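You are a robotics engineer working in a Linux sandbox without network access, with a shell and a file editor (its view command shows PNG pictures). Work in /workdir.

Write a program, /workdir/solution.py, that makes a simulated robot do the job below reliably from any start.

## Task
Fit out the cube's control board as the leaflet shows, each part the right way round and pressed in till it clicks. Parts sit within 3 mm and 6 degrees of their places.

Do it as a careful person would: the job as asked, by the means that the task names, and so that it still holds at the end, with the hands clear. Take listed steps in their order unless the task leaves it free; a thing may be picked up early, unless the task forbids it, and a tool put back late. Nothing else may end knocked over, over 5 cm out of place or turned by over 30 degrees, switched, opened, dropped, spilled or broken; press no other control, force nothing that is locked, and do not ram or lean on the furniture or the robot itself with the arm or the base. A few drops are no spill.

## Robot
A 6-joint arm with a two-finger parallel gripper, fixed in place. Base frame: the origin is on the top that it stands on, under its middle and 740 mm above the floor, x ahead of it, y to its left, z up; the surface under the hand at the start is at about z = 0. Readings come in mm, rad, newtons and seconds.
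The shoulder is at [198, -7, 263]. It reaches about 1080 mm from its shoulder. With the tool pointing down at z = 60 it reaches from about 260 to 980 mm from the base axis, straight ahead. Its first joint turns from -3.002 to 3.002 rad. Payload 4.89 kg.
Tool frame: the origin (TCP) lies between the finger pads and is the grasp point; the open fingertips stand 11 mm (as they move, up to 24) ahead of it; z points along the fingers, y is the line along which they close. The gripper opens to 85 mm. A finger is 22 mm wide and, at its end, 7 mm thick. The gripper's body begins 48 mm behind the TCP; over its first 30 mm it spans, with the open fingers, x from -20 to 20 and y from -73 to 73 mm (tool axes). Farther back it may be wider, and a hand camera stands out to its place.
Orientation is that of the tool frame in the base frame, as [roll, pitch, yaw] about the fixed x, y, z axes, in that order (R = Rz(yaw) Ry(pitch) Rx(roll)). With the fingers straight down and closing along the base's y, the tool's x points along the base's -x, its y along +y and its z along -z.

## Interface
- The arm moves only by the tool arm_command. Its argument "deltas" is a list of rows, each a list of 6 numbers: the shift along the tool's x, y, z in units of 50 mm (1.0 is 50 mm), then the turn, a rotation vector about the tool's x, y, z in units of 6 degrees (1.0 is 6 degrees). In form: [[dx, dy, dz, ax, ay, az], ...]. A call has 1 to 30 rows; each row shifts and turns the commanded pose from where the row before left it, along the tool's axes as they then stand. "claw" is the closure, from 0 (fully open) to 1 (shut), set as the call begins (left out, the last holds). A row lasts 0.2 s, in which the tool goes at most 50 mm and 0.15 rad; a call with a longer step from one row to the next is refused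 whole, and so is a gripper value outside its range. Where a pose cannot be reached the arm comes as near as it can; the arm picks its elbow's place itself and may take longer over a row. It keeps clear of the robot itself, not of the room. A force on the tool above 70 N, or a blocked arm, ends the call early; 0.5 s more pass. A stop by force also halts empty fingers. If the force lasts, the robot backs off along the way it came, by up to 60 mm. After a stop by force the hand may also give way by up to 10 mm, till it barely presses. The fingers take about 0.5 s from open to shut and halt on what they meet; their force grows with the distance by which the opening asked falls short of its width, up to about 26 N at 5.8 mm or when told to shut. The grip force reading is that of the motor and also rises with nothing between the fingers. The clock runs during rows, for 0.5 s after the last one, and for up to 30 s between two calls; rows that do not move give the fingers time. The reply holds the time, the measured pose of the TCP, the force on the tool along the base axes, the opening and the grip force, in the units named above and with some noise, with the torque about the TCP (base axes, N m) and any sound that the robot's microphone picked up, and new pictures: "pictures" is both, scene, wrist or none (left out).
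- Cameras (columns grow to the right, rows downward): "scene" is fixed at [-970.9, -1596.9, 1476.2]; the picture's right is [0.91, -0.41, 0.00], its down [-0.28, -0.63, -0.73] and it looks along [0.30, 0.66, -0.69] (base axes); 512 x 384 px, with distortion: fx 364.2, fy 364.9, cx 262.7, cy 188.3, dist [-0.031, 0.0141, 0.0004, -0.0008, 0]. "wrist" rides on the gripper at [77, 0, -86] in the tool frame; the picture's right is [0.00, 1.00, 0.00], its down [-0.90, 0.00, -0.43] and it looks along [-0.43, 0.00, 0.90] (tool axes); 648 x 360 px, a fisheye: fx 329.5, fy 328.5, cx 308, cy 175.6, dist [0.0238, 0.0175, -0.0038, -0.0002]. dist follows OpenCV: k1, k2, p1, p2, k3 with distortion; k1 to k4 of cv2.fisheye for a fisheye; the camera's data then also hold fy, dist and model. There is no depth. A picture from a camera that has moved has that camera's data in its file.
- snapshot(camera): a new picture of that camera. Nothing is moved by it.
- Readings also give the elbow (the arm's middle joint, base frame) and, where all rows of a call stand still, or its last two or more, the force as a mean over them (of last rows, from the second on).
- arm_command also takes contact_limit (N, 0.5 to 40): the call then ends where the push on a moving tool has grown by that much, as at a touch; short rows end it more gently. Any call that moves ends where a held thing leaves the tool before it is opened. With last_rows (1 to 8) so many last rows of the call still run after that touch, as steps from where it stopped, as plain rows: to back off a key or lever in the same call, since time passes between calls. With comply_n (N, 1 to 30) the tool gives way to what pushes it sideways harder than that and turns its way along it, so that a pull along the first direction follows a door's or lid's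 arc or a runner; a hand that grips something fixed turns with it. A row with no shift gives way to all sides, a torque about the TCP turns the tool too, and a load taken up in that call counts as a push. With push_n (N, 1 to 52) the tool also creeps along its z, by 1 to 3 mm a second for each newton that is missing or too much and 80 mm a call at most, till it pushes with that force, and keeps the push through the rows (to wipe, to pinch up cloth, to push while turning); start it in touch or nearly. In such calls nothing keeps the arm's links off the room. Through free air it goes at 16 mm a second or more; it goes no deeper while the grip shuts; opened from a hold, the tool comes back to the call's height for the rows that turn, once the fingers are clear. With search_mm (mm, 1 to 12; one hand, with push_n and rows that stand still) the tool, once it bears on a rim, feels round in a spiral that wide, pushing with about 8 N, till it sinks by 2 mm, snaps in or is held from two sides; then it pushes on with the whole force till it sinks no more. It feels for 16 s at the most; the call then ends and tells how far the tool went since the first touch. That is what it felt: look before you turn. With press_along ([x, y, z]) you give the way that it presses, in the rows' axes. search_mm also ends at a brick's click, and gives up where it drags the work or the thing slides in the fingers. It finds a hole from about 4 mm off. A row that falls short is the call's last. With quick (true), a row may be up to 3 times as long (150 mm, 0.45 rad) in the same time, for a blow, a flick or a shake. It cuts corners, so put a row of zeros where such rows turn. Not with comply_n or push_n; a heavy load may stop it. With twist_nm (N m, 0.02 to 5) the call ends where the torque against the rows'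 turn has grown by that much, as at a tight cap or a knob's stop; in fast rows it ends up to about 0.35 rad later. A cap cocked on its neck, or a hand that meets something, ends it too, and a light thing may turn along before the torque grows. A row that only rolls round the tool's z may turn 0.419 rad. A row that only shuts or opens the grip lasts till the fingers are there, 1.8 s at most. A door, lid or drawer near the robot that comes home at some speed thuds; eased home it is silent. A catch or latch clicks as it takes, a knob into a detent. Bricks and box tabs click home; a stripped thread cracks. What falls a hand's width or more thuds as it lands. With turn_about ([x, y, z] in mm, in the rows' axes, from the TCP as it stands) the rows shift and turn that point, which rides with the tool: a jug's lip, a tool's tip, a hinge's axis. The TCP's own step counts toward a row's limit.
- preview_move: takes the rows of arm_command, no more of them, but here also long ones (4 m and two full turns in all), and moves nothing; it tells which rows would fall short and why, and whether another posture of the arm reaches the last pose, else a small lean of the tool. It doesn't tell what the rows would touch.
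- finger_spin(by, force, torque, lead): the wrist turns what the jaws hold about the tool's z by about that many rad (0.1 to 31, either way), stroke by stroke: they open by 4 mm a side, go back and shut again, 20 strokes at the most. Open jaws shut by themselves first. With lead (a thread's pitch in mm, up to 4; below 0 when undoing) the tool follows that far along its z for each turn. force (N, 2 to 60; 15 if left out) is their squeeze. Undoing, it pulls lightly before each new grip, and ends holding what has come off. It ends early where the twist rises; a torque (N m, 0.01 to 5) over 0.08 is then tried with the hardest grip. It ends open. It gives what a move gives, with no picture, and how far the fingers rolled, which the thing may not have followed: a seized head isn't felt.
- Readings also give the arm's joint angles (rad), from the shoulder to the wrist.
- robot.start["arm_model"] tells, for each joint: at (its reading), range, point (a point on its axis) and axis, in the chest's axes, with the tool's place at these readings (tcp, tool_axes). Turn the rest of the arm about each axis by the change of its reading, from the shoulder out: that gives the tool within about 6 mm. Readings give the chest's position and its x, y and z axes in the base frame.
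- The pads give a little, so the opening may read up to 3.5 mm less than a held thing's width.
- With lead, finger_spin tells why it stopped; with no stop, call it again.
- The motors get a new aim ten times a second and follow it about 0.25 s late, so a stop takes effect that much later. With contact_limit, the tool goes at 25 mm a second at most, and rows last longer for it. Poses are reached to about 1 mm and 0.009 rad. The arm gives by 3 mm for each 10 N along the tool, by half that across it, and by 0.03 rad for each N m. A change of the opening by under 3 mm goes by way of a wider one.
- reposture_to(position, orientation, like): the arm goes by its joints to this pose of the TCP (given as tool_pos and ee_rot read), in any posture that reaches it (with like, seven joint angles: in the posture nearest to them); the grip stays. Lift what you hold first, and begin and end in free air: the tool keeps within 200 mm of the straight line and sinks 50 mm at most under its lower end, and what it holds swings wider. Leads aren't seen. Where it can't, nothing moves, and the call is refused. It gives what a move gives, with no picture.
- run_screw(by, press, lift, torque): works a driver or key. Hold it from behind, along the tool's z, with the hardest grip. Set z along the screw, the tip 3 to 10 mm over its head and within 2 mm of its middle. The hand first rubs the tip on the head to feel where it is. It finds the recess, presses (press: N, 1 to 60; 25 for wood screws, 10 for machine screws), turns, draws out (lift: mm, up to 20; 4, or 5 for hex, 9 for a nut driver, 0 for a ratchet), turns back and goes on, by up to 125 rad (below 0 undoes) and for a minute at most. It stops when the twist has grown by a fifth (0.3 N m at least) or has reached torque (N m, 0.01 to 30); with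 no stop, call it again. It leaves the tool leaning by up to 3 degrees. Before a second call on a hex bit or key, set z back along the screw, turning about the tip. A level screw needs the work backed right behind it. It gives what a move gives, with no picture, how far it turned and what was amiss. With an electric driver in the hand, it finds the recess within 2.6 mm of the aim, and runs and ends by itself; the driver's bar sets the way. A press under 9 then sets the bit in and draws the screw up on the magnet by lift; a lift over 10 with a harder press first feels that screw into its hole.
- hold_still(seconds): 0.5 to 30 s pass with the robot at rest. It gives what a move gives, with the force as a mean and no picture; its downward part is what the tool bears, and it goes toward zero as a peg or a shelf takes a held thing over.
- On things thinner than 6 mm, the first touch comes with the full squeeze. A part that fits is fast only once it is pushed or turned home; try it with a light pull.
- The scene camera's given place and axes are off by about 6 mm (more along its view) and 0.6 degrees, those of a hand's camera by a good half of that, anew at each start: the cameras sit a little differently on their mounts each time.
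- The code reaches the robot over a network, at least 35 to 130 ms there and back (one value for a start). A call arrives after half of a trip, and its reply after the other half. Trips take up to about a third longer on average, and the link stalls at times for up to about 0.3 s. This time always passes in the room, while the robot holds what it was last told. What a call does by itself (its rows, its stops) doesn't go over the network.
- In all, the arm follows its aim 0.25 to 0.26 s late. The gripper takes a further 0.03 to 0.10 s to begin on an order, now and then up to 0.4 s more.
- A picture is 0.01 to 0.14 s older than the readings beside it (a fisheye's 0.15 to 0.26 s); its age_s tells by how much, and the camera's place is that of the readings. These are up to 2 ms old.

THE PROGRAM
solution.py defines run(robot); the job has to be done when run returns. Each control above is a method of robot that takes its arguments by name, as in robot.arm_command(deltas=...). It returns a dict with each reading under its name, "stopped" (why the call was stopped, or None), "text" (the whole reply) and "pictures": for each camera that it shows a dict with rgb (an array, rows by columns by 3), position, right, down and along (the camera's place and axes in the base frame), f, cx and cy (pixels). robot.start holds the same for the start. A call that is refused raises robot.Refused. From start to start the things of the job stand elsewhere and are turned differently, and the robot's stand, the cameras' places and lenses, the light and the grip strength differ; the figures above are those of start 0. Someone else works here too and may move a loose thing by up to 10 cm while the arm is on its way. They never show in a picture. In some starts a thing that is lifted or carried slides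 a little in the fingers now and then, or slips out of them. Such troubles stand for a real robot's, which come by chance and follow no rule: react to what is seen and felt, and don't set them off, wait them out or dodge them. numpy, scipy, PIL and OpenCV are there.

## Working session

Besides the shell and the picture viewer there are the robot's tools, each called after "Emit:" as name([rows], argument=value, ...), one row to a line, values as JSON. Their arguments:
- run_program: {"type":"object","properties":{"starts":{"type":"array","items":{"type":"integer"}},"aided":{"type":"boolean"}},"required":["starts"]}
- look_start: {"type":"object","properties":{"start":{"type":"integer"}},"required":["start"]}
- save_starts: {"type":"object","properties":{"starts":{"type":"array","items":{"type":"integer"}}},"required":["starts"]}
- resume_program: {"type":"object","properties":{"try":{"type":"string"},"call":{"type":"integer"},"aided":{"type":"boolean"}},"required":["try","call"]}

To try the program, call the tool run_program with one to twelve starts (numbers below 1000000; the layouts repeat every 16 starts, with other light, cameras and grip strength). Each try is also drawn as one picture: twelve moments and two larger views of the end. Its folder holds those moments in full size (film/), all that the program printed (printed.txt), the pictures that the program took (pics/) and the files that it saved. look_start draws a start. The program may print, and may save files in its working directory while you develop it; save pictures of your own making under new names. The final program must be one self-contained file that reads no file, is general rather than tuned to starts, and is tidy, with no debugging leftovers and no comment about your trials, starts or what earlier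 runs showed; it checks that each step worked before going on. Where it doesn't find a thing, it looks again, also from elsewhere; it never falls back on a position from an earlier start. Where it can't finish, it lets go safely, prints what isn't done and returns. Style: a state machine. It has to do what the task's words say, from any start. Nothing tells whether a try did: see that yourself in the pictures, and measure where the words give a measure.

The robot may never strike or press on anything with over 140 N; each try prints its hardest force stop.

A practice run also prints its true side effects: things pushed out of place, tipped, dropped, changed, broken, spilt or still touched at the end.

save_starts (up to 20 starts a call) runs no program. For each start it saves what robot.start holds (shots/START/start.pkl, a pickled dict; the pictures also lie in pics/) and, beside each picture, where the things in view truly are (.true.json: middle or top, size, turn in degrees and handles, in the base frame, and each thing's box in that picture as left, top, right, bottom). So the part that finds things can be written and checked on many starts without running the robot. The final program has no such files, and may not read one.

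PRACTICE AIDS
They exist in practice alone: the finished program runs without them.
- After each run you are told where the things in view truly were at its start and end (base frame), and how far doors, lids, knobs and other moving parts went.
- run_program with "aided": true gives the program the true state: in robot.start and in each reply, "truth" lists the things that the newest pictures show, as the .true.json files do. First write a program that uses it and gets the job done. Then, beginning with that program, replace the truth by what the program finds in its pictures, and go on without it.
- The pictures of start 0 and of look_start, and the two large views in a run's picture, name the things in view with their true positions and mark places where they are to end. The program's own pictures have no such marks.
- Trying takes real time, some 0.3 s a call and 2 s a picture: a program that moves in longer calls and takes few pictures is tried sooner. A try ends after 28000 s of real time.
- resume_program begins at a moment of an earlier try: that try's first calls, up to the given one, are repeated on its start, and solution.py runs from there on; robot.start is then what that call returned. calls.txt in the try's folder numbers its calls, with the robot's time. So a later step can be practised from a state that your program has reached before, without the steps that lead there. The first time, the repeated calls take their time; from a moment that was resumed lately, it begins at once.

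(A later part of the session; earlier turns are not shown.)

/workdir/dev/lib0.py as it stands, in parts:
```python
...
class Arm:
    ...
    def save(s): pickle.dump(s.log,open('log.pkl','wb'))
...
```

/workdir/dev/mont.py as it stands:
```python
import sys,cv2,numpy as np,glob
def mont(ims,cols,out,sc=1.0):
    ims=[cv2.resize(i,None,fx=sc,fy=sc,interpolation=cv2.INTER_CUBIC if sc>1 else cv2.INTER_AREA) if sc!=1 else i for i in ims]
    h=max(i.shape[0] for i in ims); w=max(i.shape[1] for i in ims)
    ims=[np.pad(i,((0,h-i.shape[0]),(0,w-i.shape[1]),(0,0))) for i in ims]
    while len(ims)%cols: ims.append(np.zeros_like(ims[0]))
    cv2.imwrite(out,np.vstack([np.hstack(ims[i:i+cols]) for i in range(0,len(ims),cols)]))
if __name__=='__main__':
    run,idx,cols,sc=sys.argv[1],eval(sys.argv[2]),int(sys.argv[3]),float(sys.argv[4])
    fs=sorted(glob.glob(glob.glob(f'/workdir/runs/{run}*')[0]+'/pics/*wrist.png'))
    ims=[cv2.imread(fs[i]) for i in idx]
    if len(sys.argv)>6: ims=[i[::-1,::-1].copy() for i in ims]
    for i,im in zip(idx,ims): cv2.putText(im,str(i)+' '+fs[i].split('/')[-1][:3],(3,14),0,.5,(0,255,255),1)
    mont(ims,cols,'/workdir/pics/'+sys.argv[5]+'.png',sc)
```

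```bash
cd /workdir; cut -c1-150 runs/004*/printed.txt | sed -n 20,64p; python3 -c "
import pickle
L=pickle.load(open('runs/004_start0/log.pkl','rb'))
for i in (25,26,27,34,43,62): print(i,L[i]['text'].replace('\n',' | ')); print([k for k in L[i]])
"
```

```text
21 t 68.0 aim [ 265.  -748.8   82. ] err [ 0.3  -0.35  0.47] [-0.    0.21  0.3 ] F [-0.1, -0.9, 0.1] None
22 t 72.4 aim [ 263.2 -747.    82. ] err [0.35 0.1  0.38] [-0.21  0.   -0.06] F [-0.3, 0.3, -0.7] None
23 t 76.5 aim [ 190.2 -169.2   50.3] err [ 0.28 -0.19 51.21] [ 0.25 -0.22 -0.06] F [-0.5, 0.1, -0.2] None
24 t 80.6 aim [ 201.2 -225.8   50.3] err [ 4.09 -5.12 27.01] [  3.56  -5.07 -12.51] F [-0.3, -0.3, 0.7] None
26 t 83.6 aim [ 246.8 -158.2   50.3] err [-37.19 -81.38  68.11] [ -37.12    8.62 -165.07] F [-1.1, -0.1, 0.5] None
28 t 91.4 aim [  37.4 -396.    69.3] err [34.03 17.78 30.87] [ 4.39  9.16 21.25] F [-0.4, -0.4, -0.4] None
29 t 92.4 aim [  38.5 -384.8   51. ] err [31.76  6.88 58.73] [-35.25   5.3   23.26] F [-0.1, 0.6, 0.6] None
30 t 97.6 aim [  -6.5 -423.7   52.3] err [ 1.43 -0.16 -0.19] [-0.22 -0.08  0.05] F [0.8, 0.1, 0.0] None
31 t 101.0 aim [  29.7 -468.5   52.3] err [-22.54  17.23  -7.39] [ 17.06 -14.18 -41.14] F [-0.4, 0.1, 0.6] None
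33 t 102.8 aim [  74.5 -432.3   52.3] err [-67.43 -18.84  -4.39] [  27.15    2.49 -129.79] F [-0.2, -1.0, -0.3] None
34 t 103.7 aim [ 349.3 -286.6   65.3] err [-342.21 -164.48  -17.33] [-24.51  27.9   12.38] F [-0.6, -1.2, 0.0] None
35 t 104.5 aim [ 339.3 -291.7   47. ] err [-332.18 -159.37    1.03] [-2.12 -5.32 14.53] F [0.0, 0.4, 0.2] None
36 t 105.3 aim [ 396.5 -308.3   48.3] err [-389.4  -142.79   -0.39] [ 21.41  -9.2  -73.76] F [-0.4, 0.5, -0.6] None
38 t 107.3 aim [ 414.3 -253.5   48.3] err [-407.01 -206.9   -33.19] [  20.12   13.22 -157.57] F [-10.4, -3.2, 25.8] None
40 t 112.7 aim [ 387.8 -229.7   47. ] err [-266.78 -433.85   50.83] [ -29.25   -9.73 -107.15] F [0.0, 0.8, 0.4] None
42 t 122.2 aim [ 287.3 -129.4   48.3] err [-3.38  2.22 -0.99] [ 0.14 -0.1   0.14] F [0.4, 0.2, -0.5] None
43 t 127.2 aim [ 329.4 -168.7   48.3] err [ 1.18 -1.48 59.61] [ 0.4  -0.51 -0.72] F [-0.2, -0.2, -0.2] None
45 t 136.2 aim [326.6 -87.3  48.3] err [ 0.72  0.48 -0.29] [ 0.01  0.25 -0.13] F [0.3, -0.3, 0.5] None
47 t 146.2 aim [ 407.1 -117.    65.3] err [-0.27  0.85  0.17] [ 0.01 -0.03  0.08] F [0.7, -0.7, -0.4] None
48 t 149.6 aim [ 402.  -124.    48.3] err [ 0.45 -1.13 -0.49] [-0.18 -0.13  0.04] F [-0.3, 0.3, -0.2] None
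49 t 154.8 aim [ 459.  -115.    48.3] err [-0.27  0.35 54.81] [ 0.21  0.18 -0.06] F [-0.3, 0.2, 0.0] None
50 t 160.4 aim [450.  -58.   48.3] err [ 0.15 -1.37  0.81] [-0.16  0.14  0.03] F [-0.2, 0.0, 0.3] None
51 t 164.2 aim [415.5 -48.8  47. ] err [-0.09  0.83 -1.57] [ 0.09 -0.26 -0.25] F [-0.6, 0.0, -0.2] None
53 t 175.3 aim [ 258.6 -245.2   70.3] err [ 0.27 -1.82  8.97] [0.18 0.26 0.01] F [0.7, -0.5, -1.0] None
54 t 178.9 aim [ 251.9 -239.9   53.3] err [ 0.41  0.11 -0.69] [-0.44 -0.15  0.06] F [0.2, -0.1, -0.4] None
55 t 183.7 aim [ 258.9 -297.1   53.3] err [ 0.29  0.21 -0.39] [ 0.49 -0.01  0.05] F [-0.2, -0.4, 0.1] None
56 t 188.4 aim [ 318.2 -291.8   52. ] err [-9.55  2.56 44.03] [ 3.79  3.18 -9.91] F [0.3, 0.7, 0.1] None
57 t 194.0 aim [ 309.1 -232.9   53.3] err [ 0.41 -0.01 -0.69] [ 0.24 -0.36  0.02] F [0.3, 0.0, 0.2] None
59 t 204.8 aim [ 156.4 -434.4   64.3] err [-0.1   1.32  1.47] [-0.01 -0.09 -0.11] F [0.6, -0.2, 0.4] None
60 t 208.3 aim [ 149.1 -430.    47.3] err [ 0.03 -0.39  0.51] [-0.09  0.27  0.24] F [-0.2, -0.1, -0.1] None
61 t 213.9 aim [ 163.  -485.9   47.3] err [ 0.39 -0.17 -1.39] [-0.    0.02 -0.35] F [0.4, -0.1, 0.3] None
62 t 218.3 aim [ 218.9 -472.    47.3] err [-1.93  0.29 52.81] [ 3.56  2.09 -3.13] F [0.2, -0.1, -0.6] None
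63 t 223.1 aim [ 205.  -416.1   47.3] err [-0.79  1.37 -0.69] [-0.3  -0.07  0.04] F [-0.4, 0.7, -0.1] None
64 t 225.7 aim [ 188.8 -551.8   52. ] err [ 0.74 -0.75 -0.47] [0.03 0.   0.01] F [-1.5, 0.2, -0.8] None
66 t 236.3 aim [ 121.3 -587.4   53.3] err [-1.08 -0.68 -0.59] [0.33 0.03 0.16] F [0.2, -0.3, 1.3] None
67 t 241.6 aim [ 163.4 -626.7   53.3] err [-0.32 -0.68  0.51] [-0.19  0.21 -0.16] F [-0.4, -0.1, 0.1] None
68 t 247.0 aim [ 202.7 -584.6   53.3] err [-0.22  1.58 -0.79] [-0.02 -0.13  0.07] F [0.1, 0.2, -0.3] None
70 t 257.6 aim [ 142.4 -685.4   69.3] err [-0.22 -0.4   0.17] [-0.12  0.03 -0.09] F [0.0, 0.6, -1.0] None
71 t 261.8 aim [ 138.  -678.1   52.3] err [-1.11 -0.23 -0.29] [ 0.08 -0.11 -0.17] F [-0.3, 0.3, 0.1] None
72 t 267.0 aim [ 124.1 -734.    52.3] err [2.13 0.59 0.41] [0.02 0.23 0.02] F [0.0, 0.1, 0.4] None
73 t 271.6 aim [ 180.  -747.9   52.3] err [0.21 0.43 0.11] [-0.05 -0.28  0.3 ] F [-0.5, 0.1, -0.9] None
74 t 277.0 aim [ 193.9 -692.    52.3] err [-0.53  0.01  1.11] [ 0.07  0.16 -0.05] F [0.1, 0.6, -0.5] None
76 t 288.3 aim [ 349.  -682.5   60.3] err [ 0.4  -0.54 -0.43] [ 0.16 -0.13 -0.08] F [0.2, 0.3, 0.3] None
77 t 292.9 aim [ 341.8 -677.8   43.3] err [-0.13  1.11  0.01] [-0.11  0.43 -0.15] F [0.5, 0.5, -0.5] None
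78 t 298.5 aim [ 353.8 -734.2   43.3] err [ 0.49 -0.83 -0.09] [-0.09 -0.11  0.28] F [0.0, 0.3, 0.1] None
25 t: 81.4 | tool_pos: [206.0, -229.7, 83.9] | ee_rot: [3.105, 0.735, 0.733] | ft_force: [0.1, 0.7, 0.2] | torque: [-0.01, 0.02, -0.02] | grip_width: 85.3 | grasp_force: 0.0 | joint angles: [-0.906, 0.468, 0.0, 2.777, 3.353, 2.299, 1.447] | elbow: [186.5, -145.4, 642.8] | out of reach, approached as far as the arm can: row 1 (row 1: the arm would meet the robot's body; short by 26.0 mm and 0.0 rad) | joints allow a turn about the tool's z of: [0.0, -4.363] | chest position: [-0.2, -0.0, 262.8] | chest axes: [[1.0, 0.0, 0.0], [0.0, 1.0, 0.0], [0.0, 0.0, 1.0]]
['stopped', 'text', 't', 'tool_pos', 'ee_rot', 'ft_force', 'torque', 'grip_width', 'grasp_force', 'joint angles', 'elbow', 'out of reach, approached as far as the arm can', "joints allow a turn about the tool's z of", 'chest position', 'chest axes', 'truth', 'pictures']
26 t: 83.6 | tool_pos: [209.6, -239.6, 118.4] | ee_rot: [-2.457, 0.843, 1.686] | ft_force: [-1.1, -0.1, 0.5] | torque: [0.01, -0.02, 0.0] | grip_width: 85.3 | grasp_force: 0.0 | joint angles: [-0.75, 0.552, 0.0, 2.737, 3.349, 2.599, 0.988] | elbow: [226.7, -144.6, 624.7] | out of reach, approached as far as the arm can: row 8 (row 8: the arm would meet the robot's body; short by 6.0 mm and 0.105 rad) | joints allow a turn about the tool's z of: [1.92, 0.0] | chest position: [-0.2, -0.0, 262.8] | chest axes: [[1.0, 0.0, 0.0], [0.0, 1.0, 0.0], [0.0, 0.0, 1.0]]
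['stopped', 'text', 't', 'tool_pos', 'ee_rot', 'ft_force', 'torque', 'grip_width', 'grasp_force', 'joint angles', 'elbow', 'out of reach, approached as far as the arm can', "joints allow a turn about the tool's z of", 'chest position', 'chest axes', 'truth', 'pictures', 'tag']
27 t: 90.4 | tool_pos: [75.5, -374.6, 97.7] | ee_rot: [2.972, -0.066, -1.229] | ft_force: [0.4, -0.4, -0.9] | torque: [-0.03, 0.03, -0.05] | grip_width: 85.3 | grasp_force: 0.1 | joint angles: [-1.824, 0.169, 0.0, 2.574, 2.894, 1.674, 2.543] | elbow: [49.6, -71.0, 681.1] | joints allow a turn about the tool's z of: [0.524, -5.585] | chest position: [-0.2, -0.0, 262.8] | chest axes: [[1.0, 0.0, 0.0], [0.0, 1.0, 0.0], [0.0, 0.0, 1.0]]
['stopped', 'text', 't', 'tool_pos', 'ee_rot', 'ft_force', 'torque', 'grip_width', 'grasp_force', 'joint angles', 'elbow', "joints allow a turn about the tool's z of", 'chest position', 'chest axes', 'truth', 'pictures']
34 t: 103.7 | tool_pos: [7.1, -451.1, 48.0] | ee_rot: [3.049, 0.466, 0.681] | ft_force: [-0.6, -1.2, 0.0] | torque: [0.02, -0.01, -0.02] | grip_width: 85.3 | grasp_force: 0.0 | joint angles: [-1.899, 0.607, 0.0, 2.513, 3.569, 1.731, 0.503] | elbow: [-13.0, -233.1, 612.2] | out of reach, approached as far as the arm can: row 1 (row 1: the arm would meet the robot's body; short by 31.0 mm and 0.0 rad) | joints allow a turn about the tool's z of: [2.443, -3.491] | chest position: [-0.2, -0.0, 262.8] | chest axes: [[1.0, 0.0, 0.0], [0.0, 1.0, 0.0], [0.0, 0.0, 1.0]]
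['stopped', 'text', 't', 'tool_pos', 'ee_rot', 'ft_force', 'torque', 'grip_width', 'grasp_force', 'joint angles', 'elbow', 'out of reach, approached as far as the arm can', "joints allow a turn about the tool's z of", 'chest position', 'chest axes', 'truth', 'pictures', 'tag']
43 t: 127.2 | tool_pos: [330.6, -170.2, 107.9] | ee_rot: [3.128, 0.831, 1.583] | ft_force: [-0.2, -0.2, -0.2] | torque: [0.0, 0.01, -0.01] | grip_width: 85.2 | grasp_force: 0.2 | joint angles: [-0.497, 0.677, 0.0, 2.789, 3.971, 2.262, 0.869] | elbow: [296.6, -121.7, 593.8] | out of reach, approached as far as the arm can: row 22 (row 22: the arm would meet the robot's body; short by 3.0 mm and 0.017 rad) | joints allow a turn about the tool's z of: [2.094, -3.84] | chest position: [-0.2, -0.0, 262.8] | chest axes: [[1.0, 0.0, 0.0], [0.0, 1.0, 0.0], [0.0, 0.0, 1.0]]
['stopped', 'text', 't', 'tool_pos', 'ee_rot', 'ft_force', 'torque', 'grip_width', 'grasp_force', 'joint angles', 'elbow', 'out of reach, approached as far as the arm can', "joints allow a turn about the tool's z of", 'chest position', 'chest axes', 'truth', 'pictures', 'tag']
62 t: 218.3 | tool_pos: [217.0, -471.7, 100.1] | ee_rot: [3.096, 0.773, 2.513] | ft_force: [0.2, -0.1, -0.6] | torque: [0.01, 0.0, 0.0] | grip_width: 85.2 | grasp_force: 0.1 | joint angles: [-1.894, 0.49, 0.0, 2.498, 3.217, 0.824, -1.194] | elbow: [3.0, -190.8, 637.9] | out of reach, approached as far as the arm can: row 19 (row 19: the arm would meet the robot's body; short by 10.0 mm and 0.087 rad) | joints allow a turn about the tool's z of: [4.189, -1.745] | chest position: [-0.2, -0.0, 262.8] | chest axes: [[1.0, 0.0, 0.0], [0.0, 1.0, 0.0], [0.0, 0.0, 1.0]]
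['stopped', 'text', 't', 'tool_pos', 'ee_rot', 'ft_force', 'torque', 'grip_width', 'grasp_force', 'joint angles', 'elbow', 'out of reach, approached as far as the arm can', "joints allow a turn about the tool's z of", 'chest position', 'chest axes', 'truth', 'pictures', 'tag']
```

```bash
cd /workdir/dev; cat > cam0.py <<'EOF'
import numpy as np,pickle,cv2,glob
from scipy.spatial.transform import Rotation as Rot
from mont import mont
def load(run): return pickle.load(open(glob.glob(f'/workdir/runs/{run}*')[0]+'/log.pkl','rb'))
def proj(w,P):
    c=(np.atleast_2d(P)-w['position'])@np.c_[w['right'],w['down'],w['along']]
    r=np.hypot(c[:,0],c[:,1]); t=np.arctan2(r,c[:,2]); k=w['dist']; t2=t*t
    s=t*(1+t2*(k[0]+t2*(k[1]+t2*(k[2]+t2*k[3]))))/np.maximum(r,1e-9)
    return np.c_[w['cx']+w['f']*s*c[:,0],w['cy']+w['fy']*s*c[:,1]]
def gam(im,g=.65): return (255*(im/255.)**g).astype(np.uint8)
EOF
python3 -c "
from cam0 import *
L=load('004'); ims=[]
for i,o in enumerate(L):
    if 'tag' in o and i>22:
        w=o['pictures']['wrist']; pt=np.array(o['tag'][0],float); u,v=proj(w,pt)[0]; d=np.linalg.norm(pt-w['position'])
        if not(0<u<648 and 0<v<360) or d>200: continue
        r=(34 if i<58 else 20)*330/d; s=160/r
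        im=cv2.warpAffine(w['rgb'][...,::-1],np.array([[-s,0,160+s*u],[0,-s,160+s*v]]),(320,320),flags=cv2.INTER_CUBIC)
        im=gam(im); cv2.putText(im,str(i),(3,14),0,.5,(0,255,255),1); ims.append((i,im))
mont([m for i,m in ims if i<58],6,'../pics/a.png');mont([m for i,m in ims if i>58],6,'../pics/b.png')
"
```

```text
(no output)
```

View /workdir/pics/a.png

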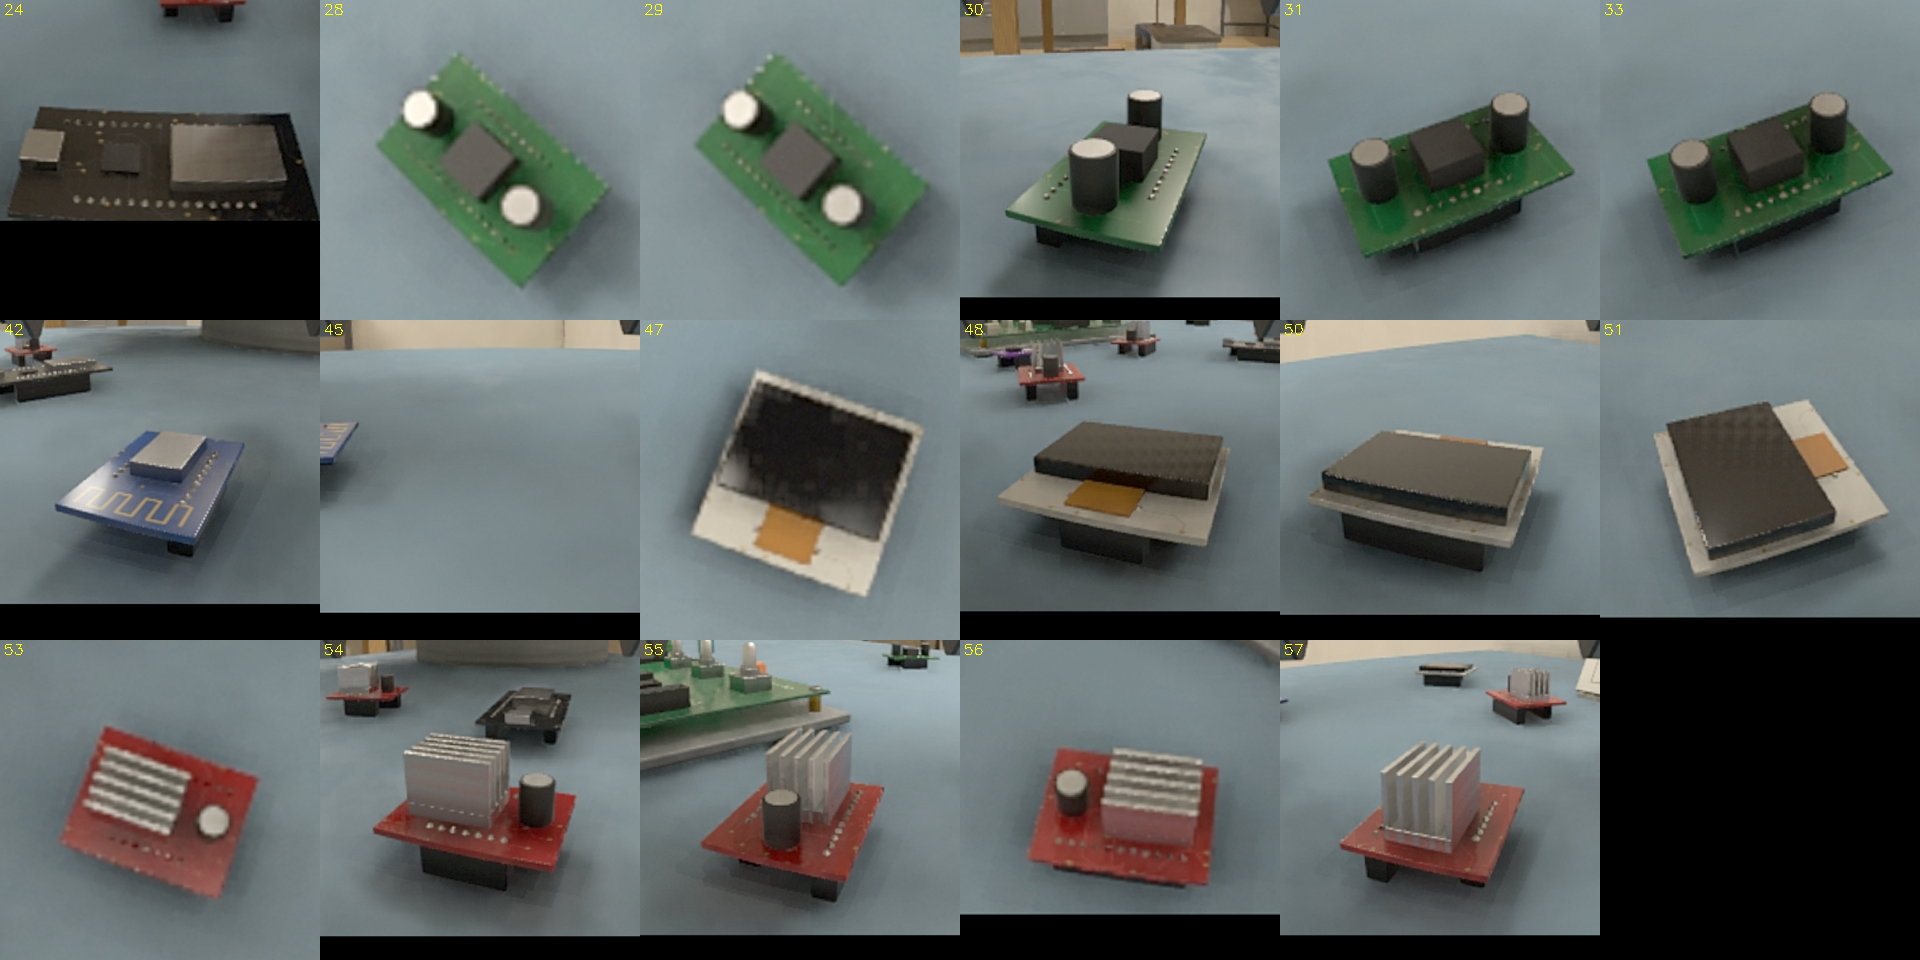

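View /workdir/pics/b.png

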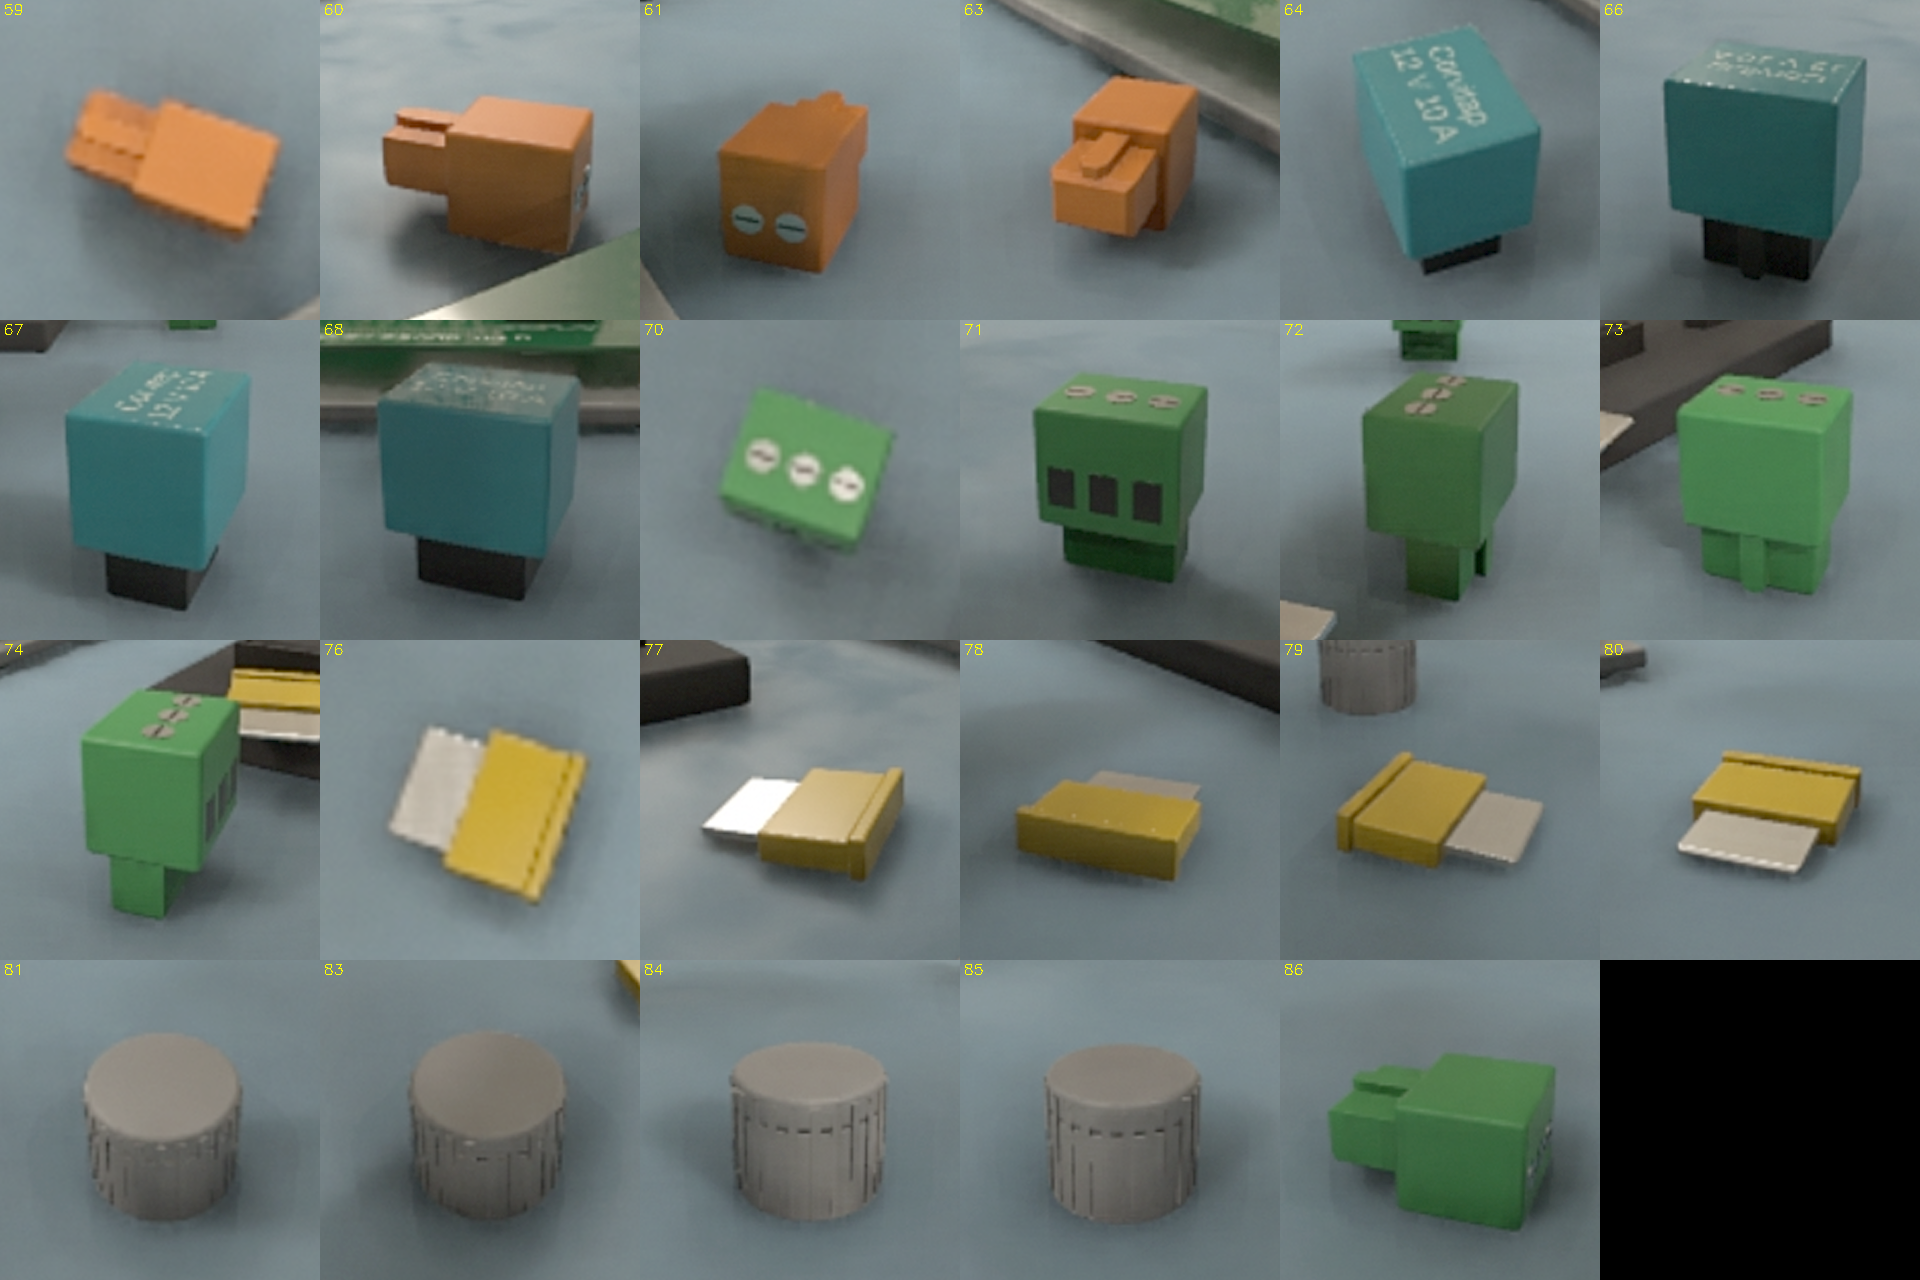

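```bash
cd /workdir/dev; cat > ba0.py <<'EOF'
from cam0 import *
from scipy.optimize import least_squares
def corr(w,c):
    w=dict(w); M=np.c_[w['right'],w['down'],w['along']]; U,_,V=np.linalg.svd(M); M=U@V
    w['position']=w['position']+M@c[:3]; M=M@Rot.from_rotvec(c[3:6]/100).as_matrix()
    w['right'],w['down'],w['along']=M.T
    if len(c)>6:
        w['f']=w['f']+c[6]; w['fy']=w['fy']+c[7]; w['cx']=w['cx']+c[8]; w['cy']=w['cy']+c[9]; w['dist']=w['dist']+np.array([c[10]/100,0,0,0])
    return w
def rays(w,uv):
    x=(uv[:,0]-w['cx'])/w['f']; y=(uv[:,1]-w['cy'])/w['fy']; d=np.hypot(x,y); t=d.copy(); k=w['dist']
    for _ in range(8):
        t2=t*t; t=d/(1+t2*(k[0]+t2*(k[1]+t2*(k[2]+t2*k[3]))))
    s=np.sin(t)/np.maximum(d,1e-9)
    return np.c_[x*s,y*s,np.cos(t)]@np.array([w['right'],w['down'],w['along']])
def b2w(x,y,z): return np.c_[300+y,-480-x,z+0*x]
def ortho(w,z,s=2.5):
    X,Y=np.meshgrid(np.arange(-160*s,160*s)/s,-np.arange(-100*s,100*s)/s)
    uv=proj(w,b2w(X.ravel(),Y.ravel(),z)).astype(np.float32).reshape(X.shape+(2,))
    m=np.ones((360,648),np.uint8); m[222:,:200]=0; m[222:,408:]=0; m[:4]=m[-4:]=0; m[:,:4]=m[:,-4:]=0
    return cv2.remap(w['rgb'],uv,None,cv2.INTER_CUBIC),cv2.remap(m,uv,None,cv2.INTER_NEAREST)
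if __name__=='__main__':
    L=load('004'); L3=load('003')
    O=[o for o in L[1:20] if 'wrist' in o['pictures']]+L3[12:19]
    W=[o['pictures']['wrist'] for o in O]
    c=np.zeros(11); z=14; s=2.5
    for it in range(3):
        I=[ortho(corr(w,c),z) for w in W]
        G=[cv2.cvtColor(i,cv2.COLOR_RGB2GRAY).astype(np.float32) for i,m in I]; G=[g-cv2.GaussianBlur(g,(0,0),4) for g in G]
        ref=len(W)-7
        im=I[ref][0].astype(int); ok=((im[...,1]>im[...,0]+12)&(im[...,1]>im[...,2]+12)).astype(np.uint8)
        dark=cv2.dilate((im.max(2)<25).astype(np.uint8),np.ones((29,29)))
        ok=cv2.erode(cv2.morphologyEx(ok,cv2.MORPH_CLOSE,np.ones((13,13))),np.ones((25,25)))*(1-dark)
        P=cv2.goodFeaturesToTrack(G[ref],120,.02,12,mask=ok,blockSize=9)[:,0].astype(int)
        obs=[]; h=10; r=22 if it==0 else 5
        for j,(u,v) in enumerate(P):
            T=G[ref][v-h:v+h+1,u-h:u+h+1]
            for i,g in enumerate(G):
                sl=np.s_[v-h-r:v+h+r+1,u-h-r:u+h+r+1]
                if g[sl].shape!=(2*(h+r)+1,)*2 or not I[i][1][sl].all(): continue
                C=cv2.matchTemplate(g[sl],T,cv2.TM_CCOEFF_NORMED); _,mx,_,(a,b)=cv2.minMaxLoc(C)
                if mx<.75 or min(a,b)<1 or max(a,b)>2*r-1: continue
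                da=(C[b,a-1]-C[b,a+1])/2/(C[b,a-1]+C[b,a+1]-2*mx); db=(C[b-1,a]-C[b+1,a])/2/(C[b-1,a]+C[b+1,a]-2*mx)
                x=(u+a+da-r)/s-160; y=100-(v+b+db-r)/s
                obs.append((j,i,*proj(corr(W[i],c),b2w(np.array([x]),np.array([y]),z))[0]))
        obs=np.array(obs); J=obs[:,0].astype(int); V=obs[:,1].astype(int)
        def res(p):
            X=np.zeros((len(obs),2))
            for i,w in enumerate(W):
                w=corr(w,p[1:]); d=rays(w,obs[V==i,2:]); X[V==i]=w['position'][:2]+d[:,:2]*((p[0]-w['position'][2])/d[:,2:])
            n=np.maximum(np.bincount(J),1); m=np.c_[np.bincount(J,X[:,0])/n,np.bincount(J,X[:,1])/n]
            return (X-m[J]).ravel()
        for n in (11,6):
            f=least_squares(res,np.r_[z,c[:n]],loss='soft_l1',f_scale=.2); print(it,len(obs),np.round(f.x,2),np.median(abs(f.fun))*1.48)
        z=f.x[0]; c=np.r_[f.x[1:],np.zeros(5)]
    e=f.fun.reshape(-1,2)
    for i in range(len(W)): print(i,(V==i).sum(),np.round(np.median(e[V==i],0),2),np.round(e[V==i].std(0),2))
    np.save('cal0.npy',f.x)
EOF
python3 ba0.py
```

```text
0 647 [15.15  0.43 -1.52  2.06 -0.84 -0.45  0.51  0.67  0.59 -2.57 -0.37 -0.12] 0.17615822886324964
0 647 [15.16  0.65 -1.5   2.36 -0.95  0.23  0.54] 0.1956529679954883
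1 645 [15.15  0.47 -1.47  2.12 -0.79 -0.36  0.51  0.64  0.59 -2.25 -0.49 -0.14] 0.1361978093821824
1 645 [15.15  0.65 -1.41  2.39 -0.91  0.23  0.53] 0.1509419736555742
2 651 [15.16  0.48 -1.46  2.11 -0.77 -0.42  0.51  0.67  0.65 -2.43 -0.52 -0.15] 0.13560350362419682
2 651 [15.16  0.67 -1.39  2.39 -0.9   0.22  0.53] 0.15090484242374258
0 40 [-0.01  0.02] [0.22 0.13]
1 33 [0.02 0.13] [0.11 0.11]
2 32 [-0.09 -0.1 ] [0.07 0.09]
3 25 [-0.08 -0.1 ] [0.09 0.25]
4 34 [-0.1   0.06] [0.17 0.12]
5 20 [0.24 0.87] [0.2  0.27]
6 29 [-0.06  0.07] [0.14 0.35]
7 27 [-0.01 -0.15] [0.16 0.17]
8 28 [0.01 0.06] [0.21 0.3 ]
9 26 [0.03 0.01] [0.09 0.11]
10 8 [-0.   -0.31] [0.04 0.07]
11 30 [ 0.08 -0.07] [0.08 0.06]
12 21 [ 0.06 -0.14] [0.05 0.09]
13 9 [ 0.12 -0.24] [0.12 0.11]
14 10 [ 0.09 -0.  ] [0.04 0.05]
15 26 [0.17 0.21] [0.19 0.09]
16 17 [ 0.18 -0.19] [0.1  0.13]
17 3 [-0.11  0.09] [0.11 0.1 ]
18 73 [-0.05 -0.14] [0.12 0.14]
19 35 [0.01 0.01] [0.08 0.08]
20 42 [-0.03 -0.16] [0.11 0.12]
21 27 [ 0.04 -0.09] [0.09 0.14]
22 19 [-0.14  0.06] [0.08 0.11]
23 16 [-0.02  0.08] [0.06 0.05]
24 21 [0.03 0.13] [0.08 0.14]
```

```bash
cd /workdir/dev; cat > o1.py <<'EOF'
from ba0 import *
L=load('004'); c=np.array([0.48,-1.46,2.11,-0.77,-0.42,0.51,0.67,0.65,-2.43,-0.52,-0.15])
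W=[corr(o['pictures']['wrist'],c) for o in L[12:20]]
s=6
X,Y=np.meshgrid(np.arange(-160*s,160*s)/s,-np.arange(-100*s,100*s)/s)
best=np.full(X.shape,1e9); out=np.zeros(X.shape+(3,),np.uint8)
for w in W:
    im,m=ortho(w,23,s); P=b2w(X.ravel(),Y.ravel(),0); d=np.linalg.norm(P[:,:2]-w['position'][:2],axis=1).reshape(X.shape)+1e4*(m==0)
    k=d<best; out[k]=im[k]; best[k]=d[k]
out=gam(out[...,::-1],.5).copy()
for x in range(-150,151,10):
    cv2.putText(out,str(x),((x+160)*s-12,12),0,.4,(0,255,255)); 
    for y in range(-90,91,10): cv2.circle(out,((x+160)*s,(100-y)*s),1,(0,0,255),-1); cv2.putText(out,str(y),(0,(100-y)*s+4),0,.4,(0,255,255))
cv2.imwrite('../pics/a.png',out)
mont([gam(L[i]['pictures']['wrist']['rgb'][::-1,::-1,::-1],.45)[20:340,170:510] for i in (20,21,22)]+[gam(L[i]['pictures']['wrist']['rgb'][::-1,::-1,::-1],.6)[40:300,100:440] for i in (55,63,68)],3,'../pics/b.png',2)
EOF
python3 o1.py
```

```text
(no output)
```

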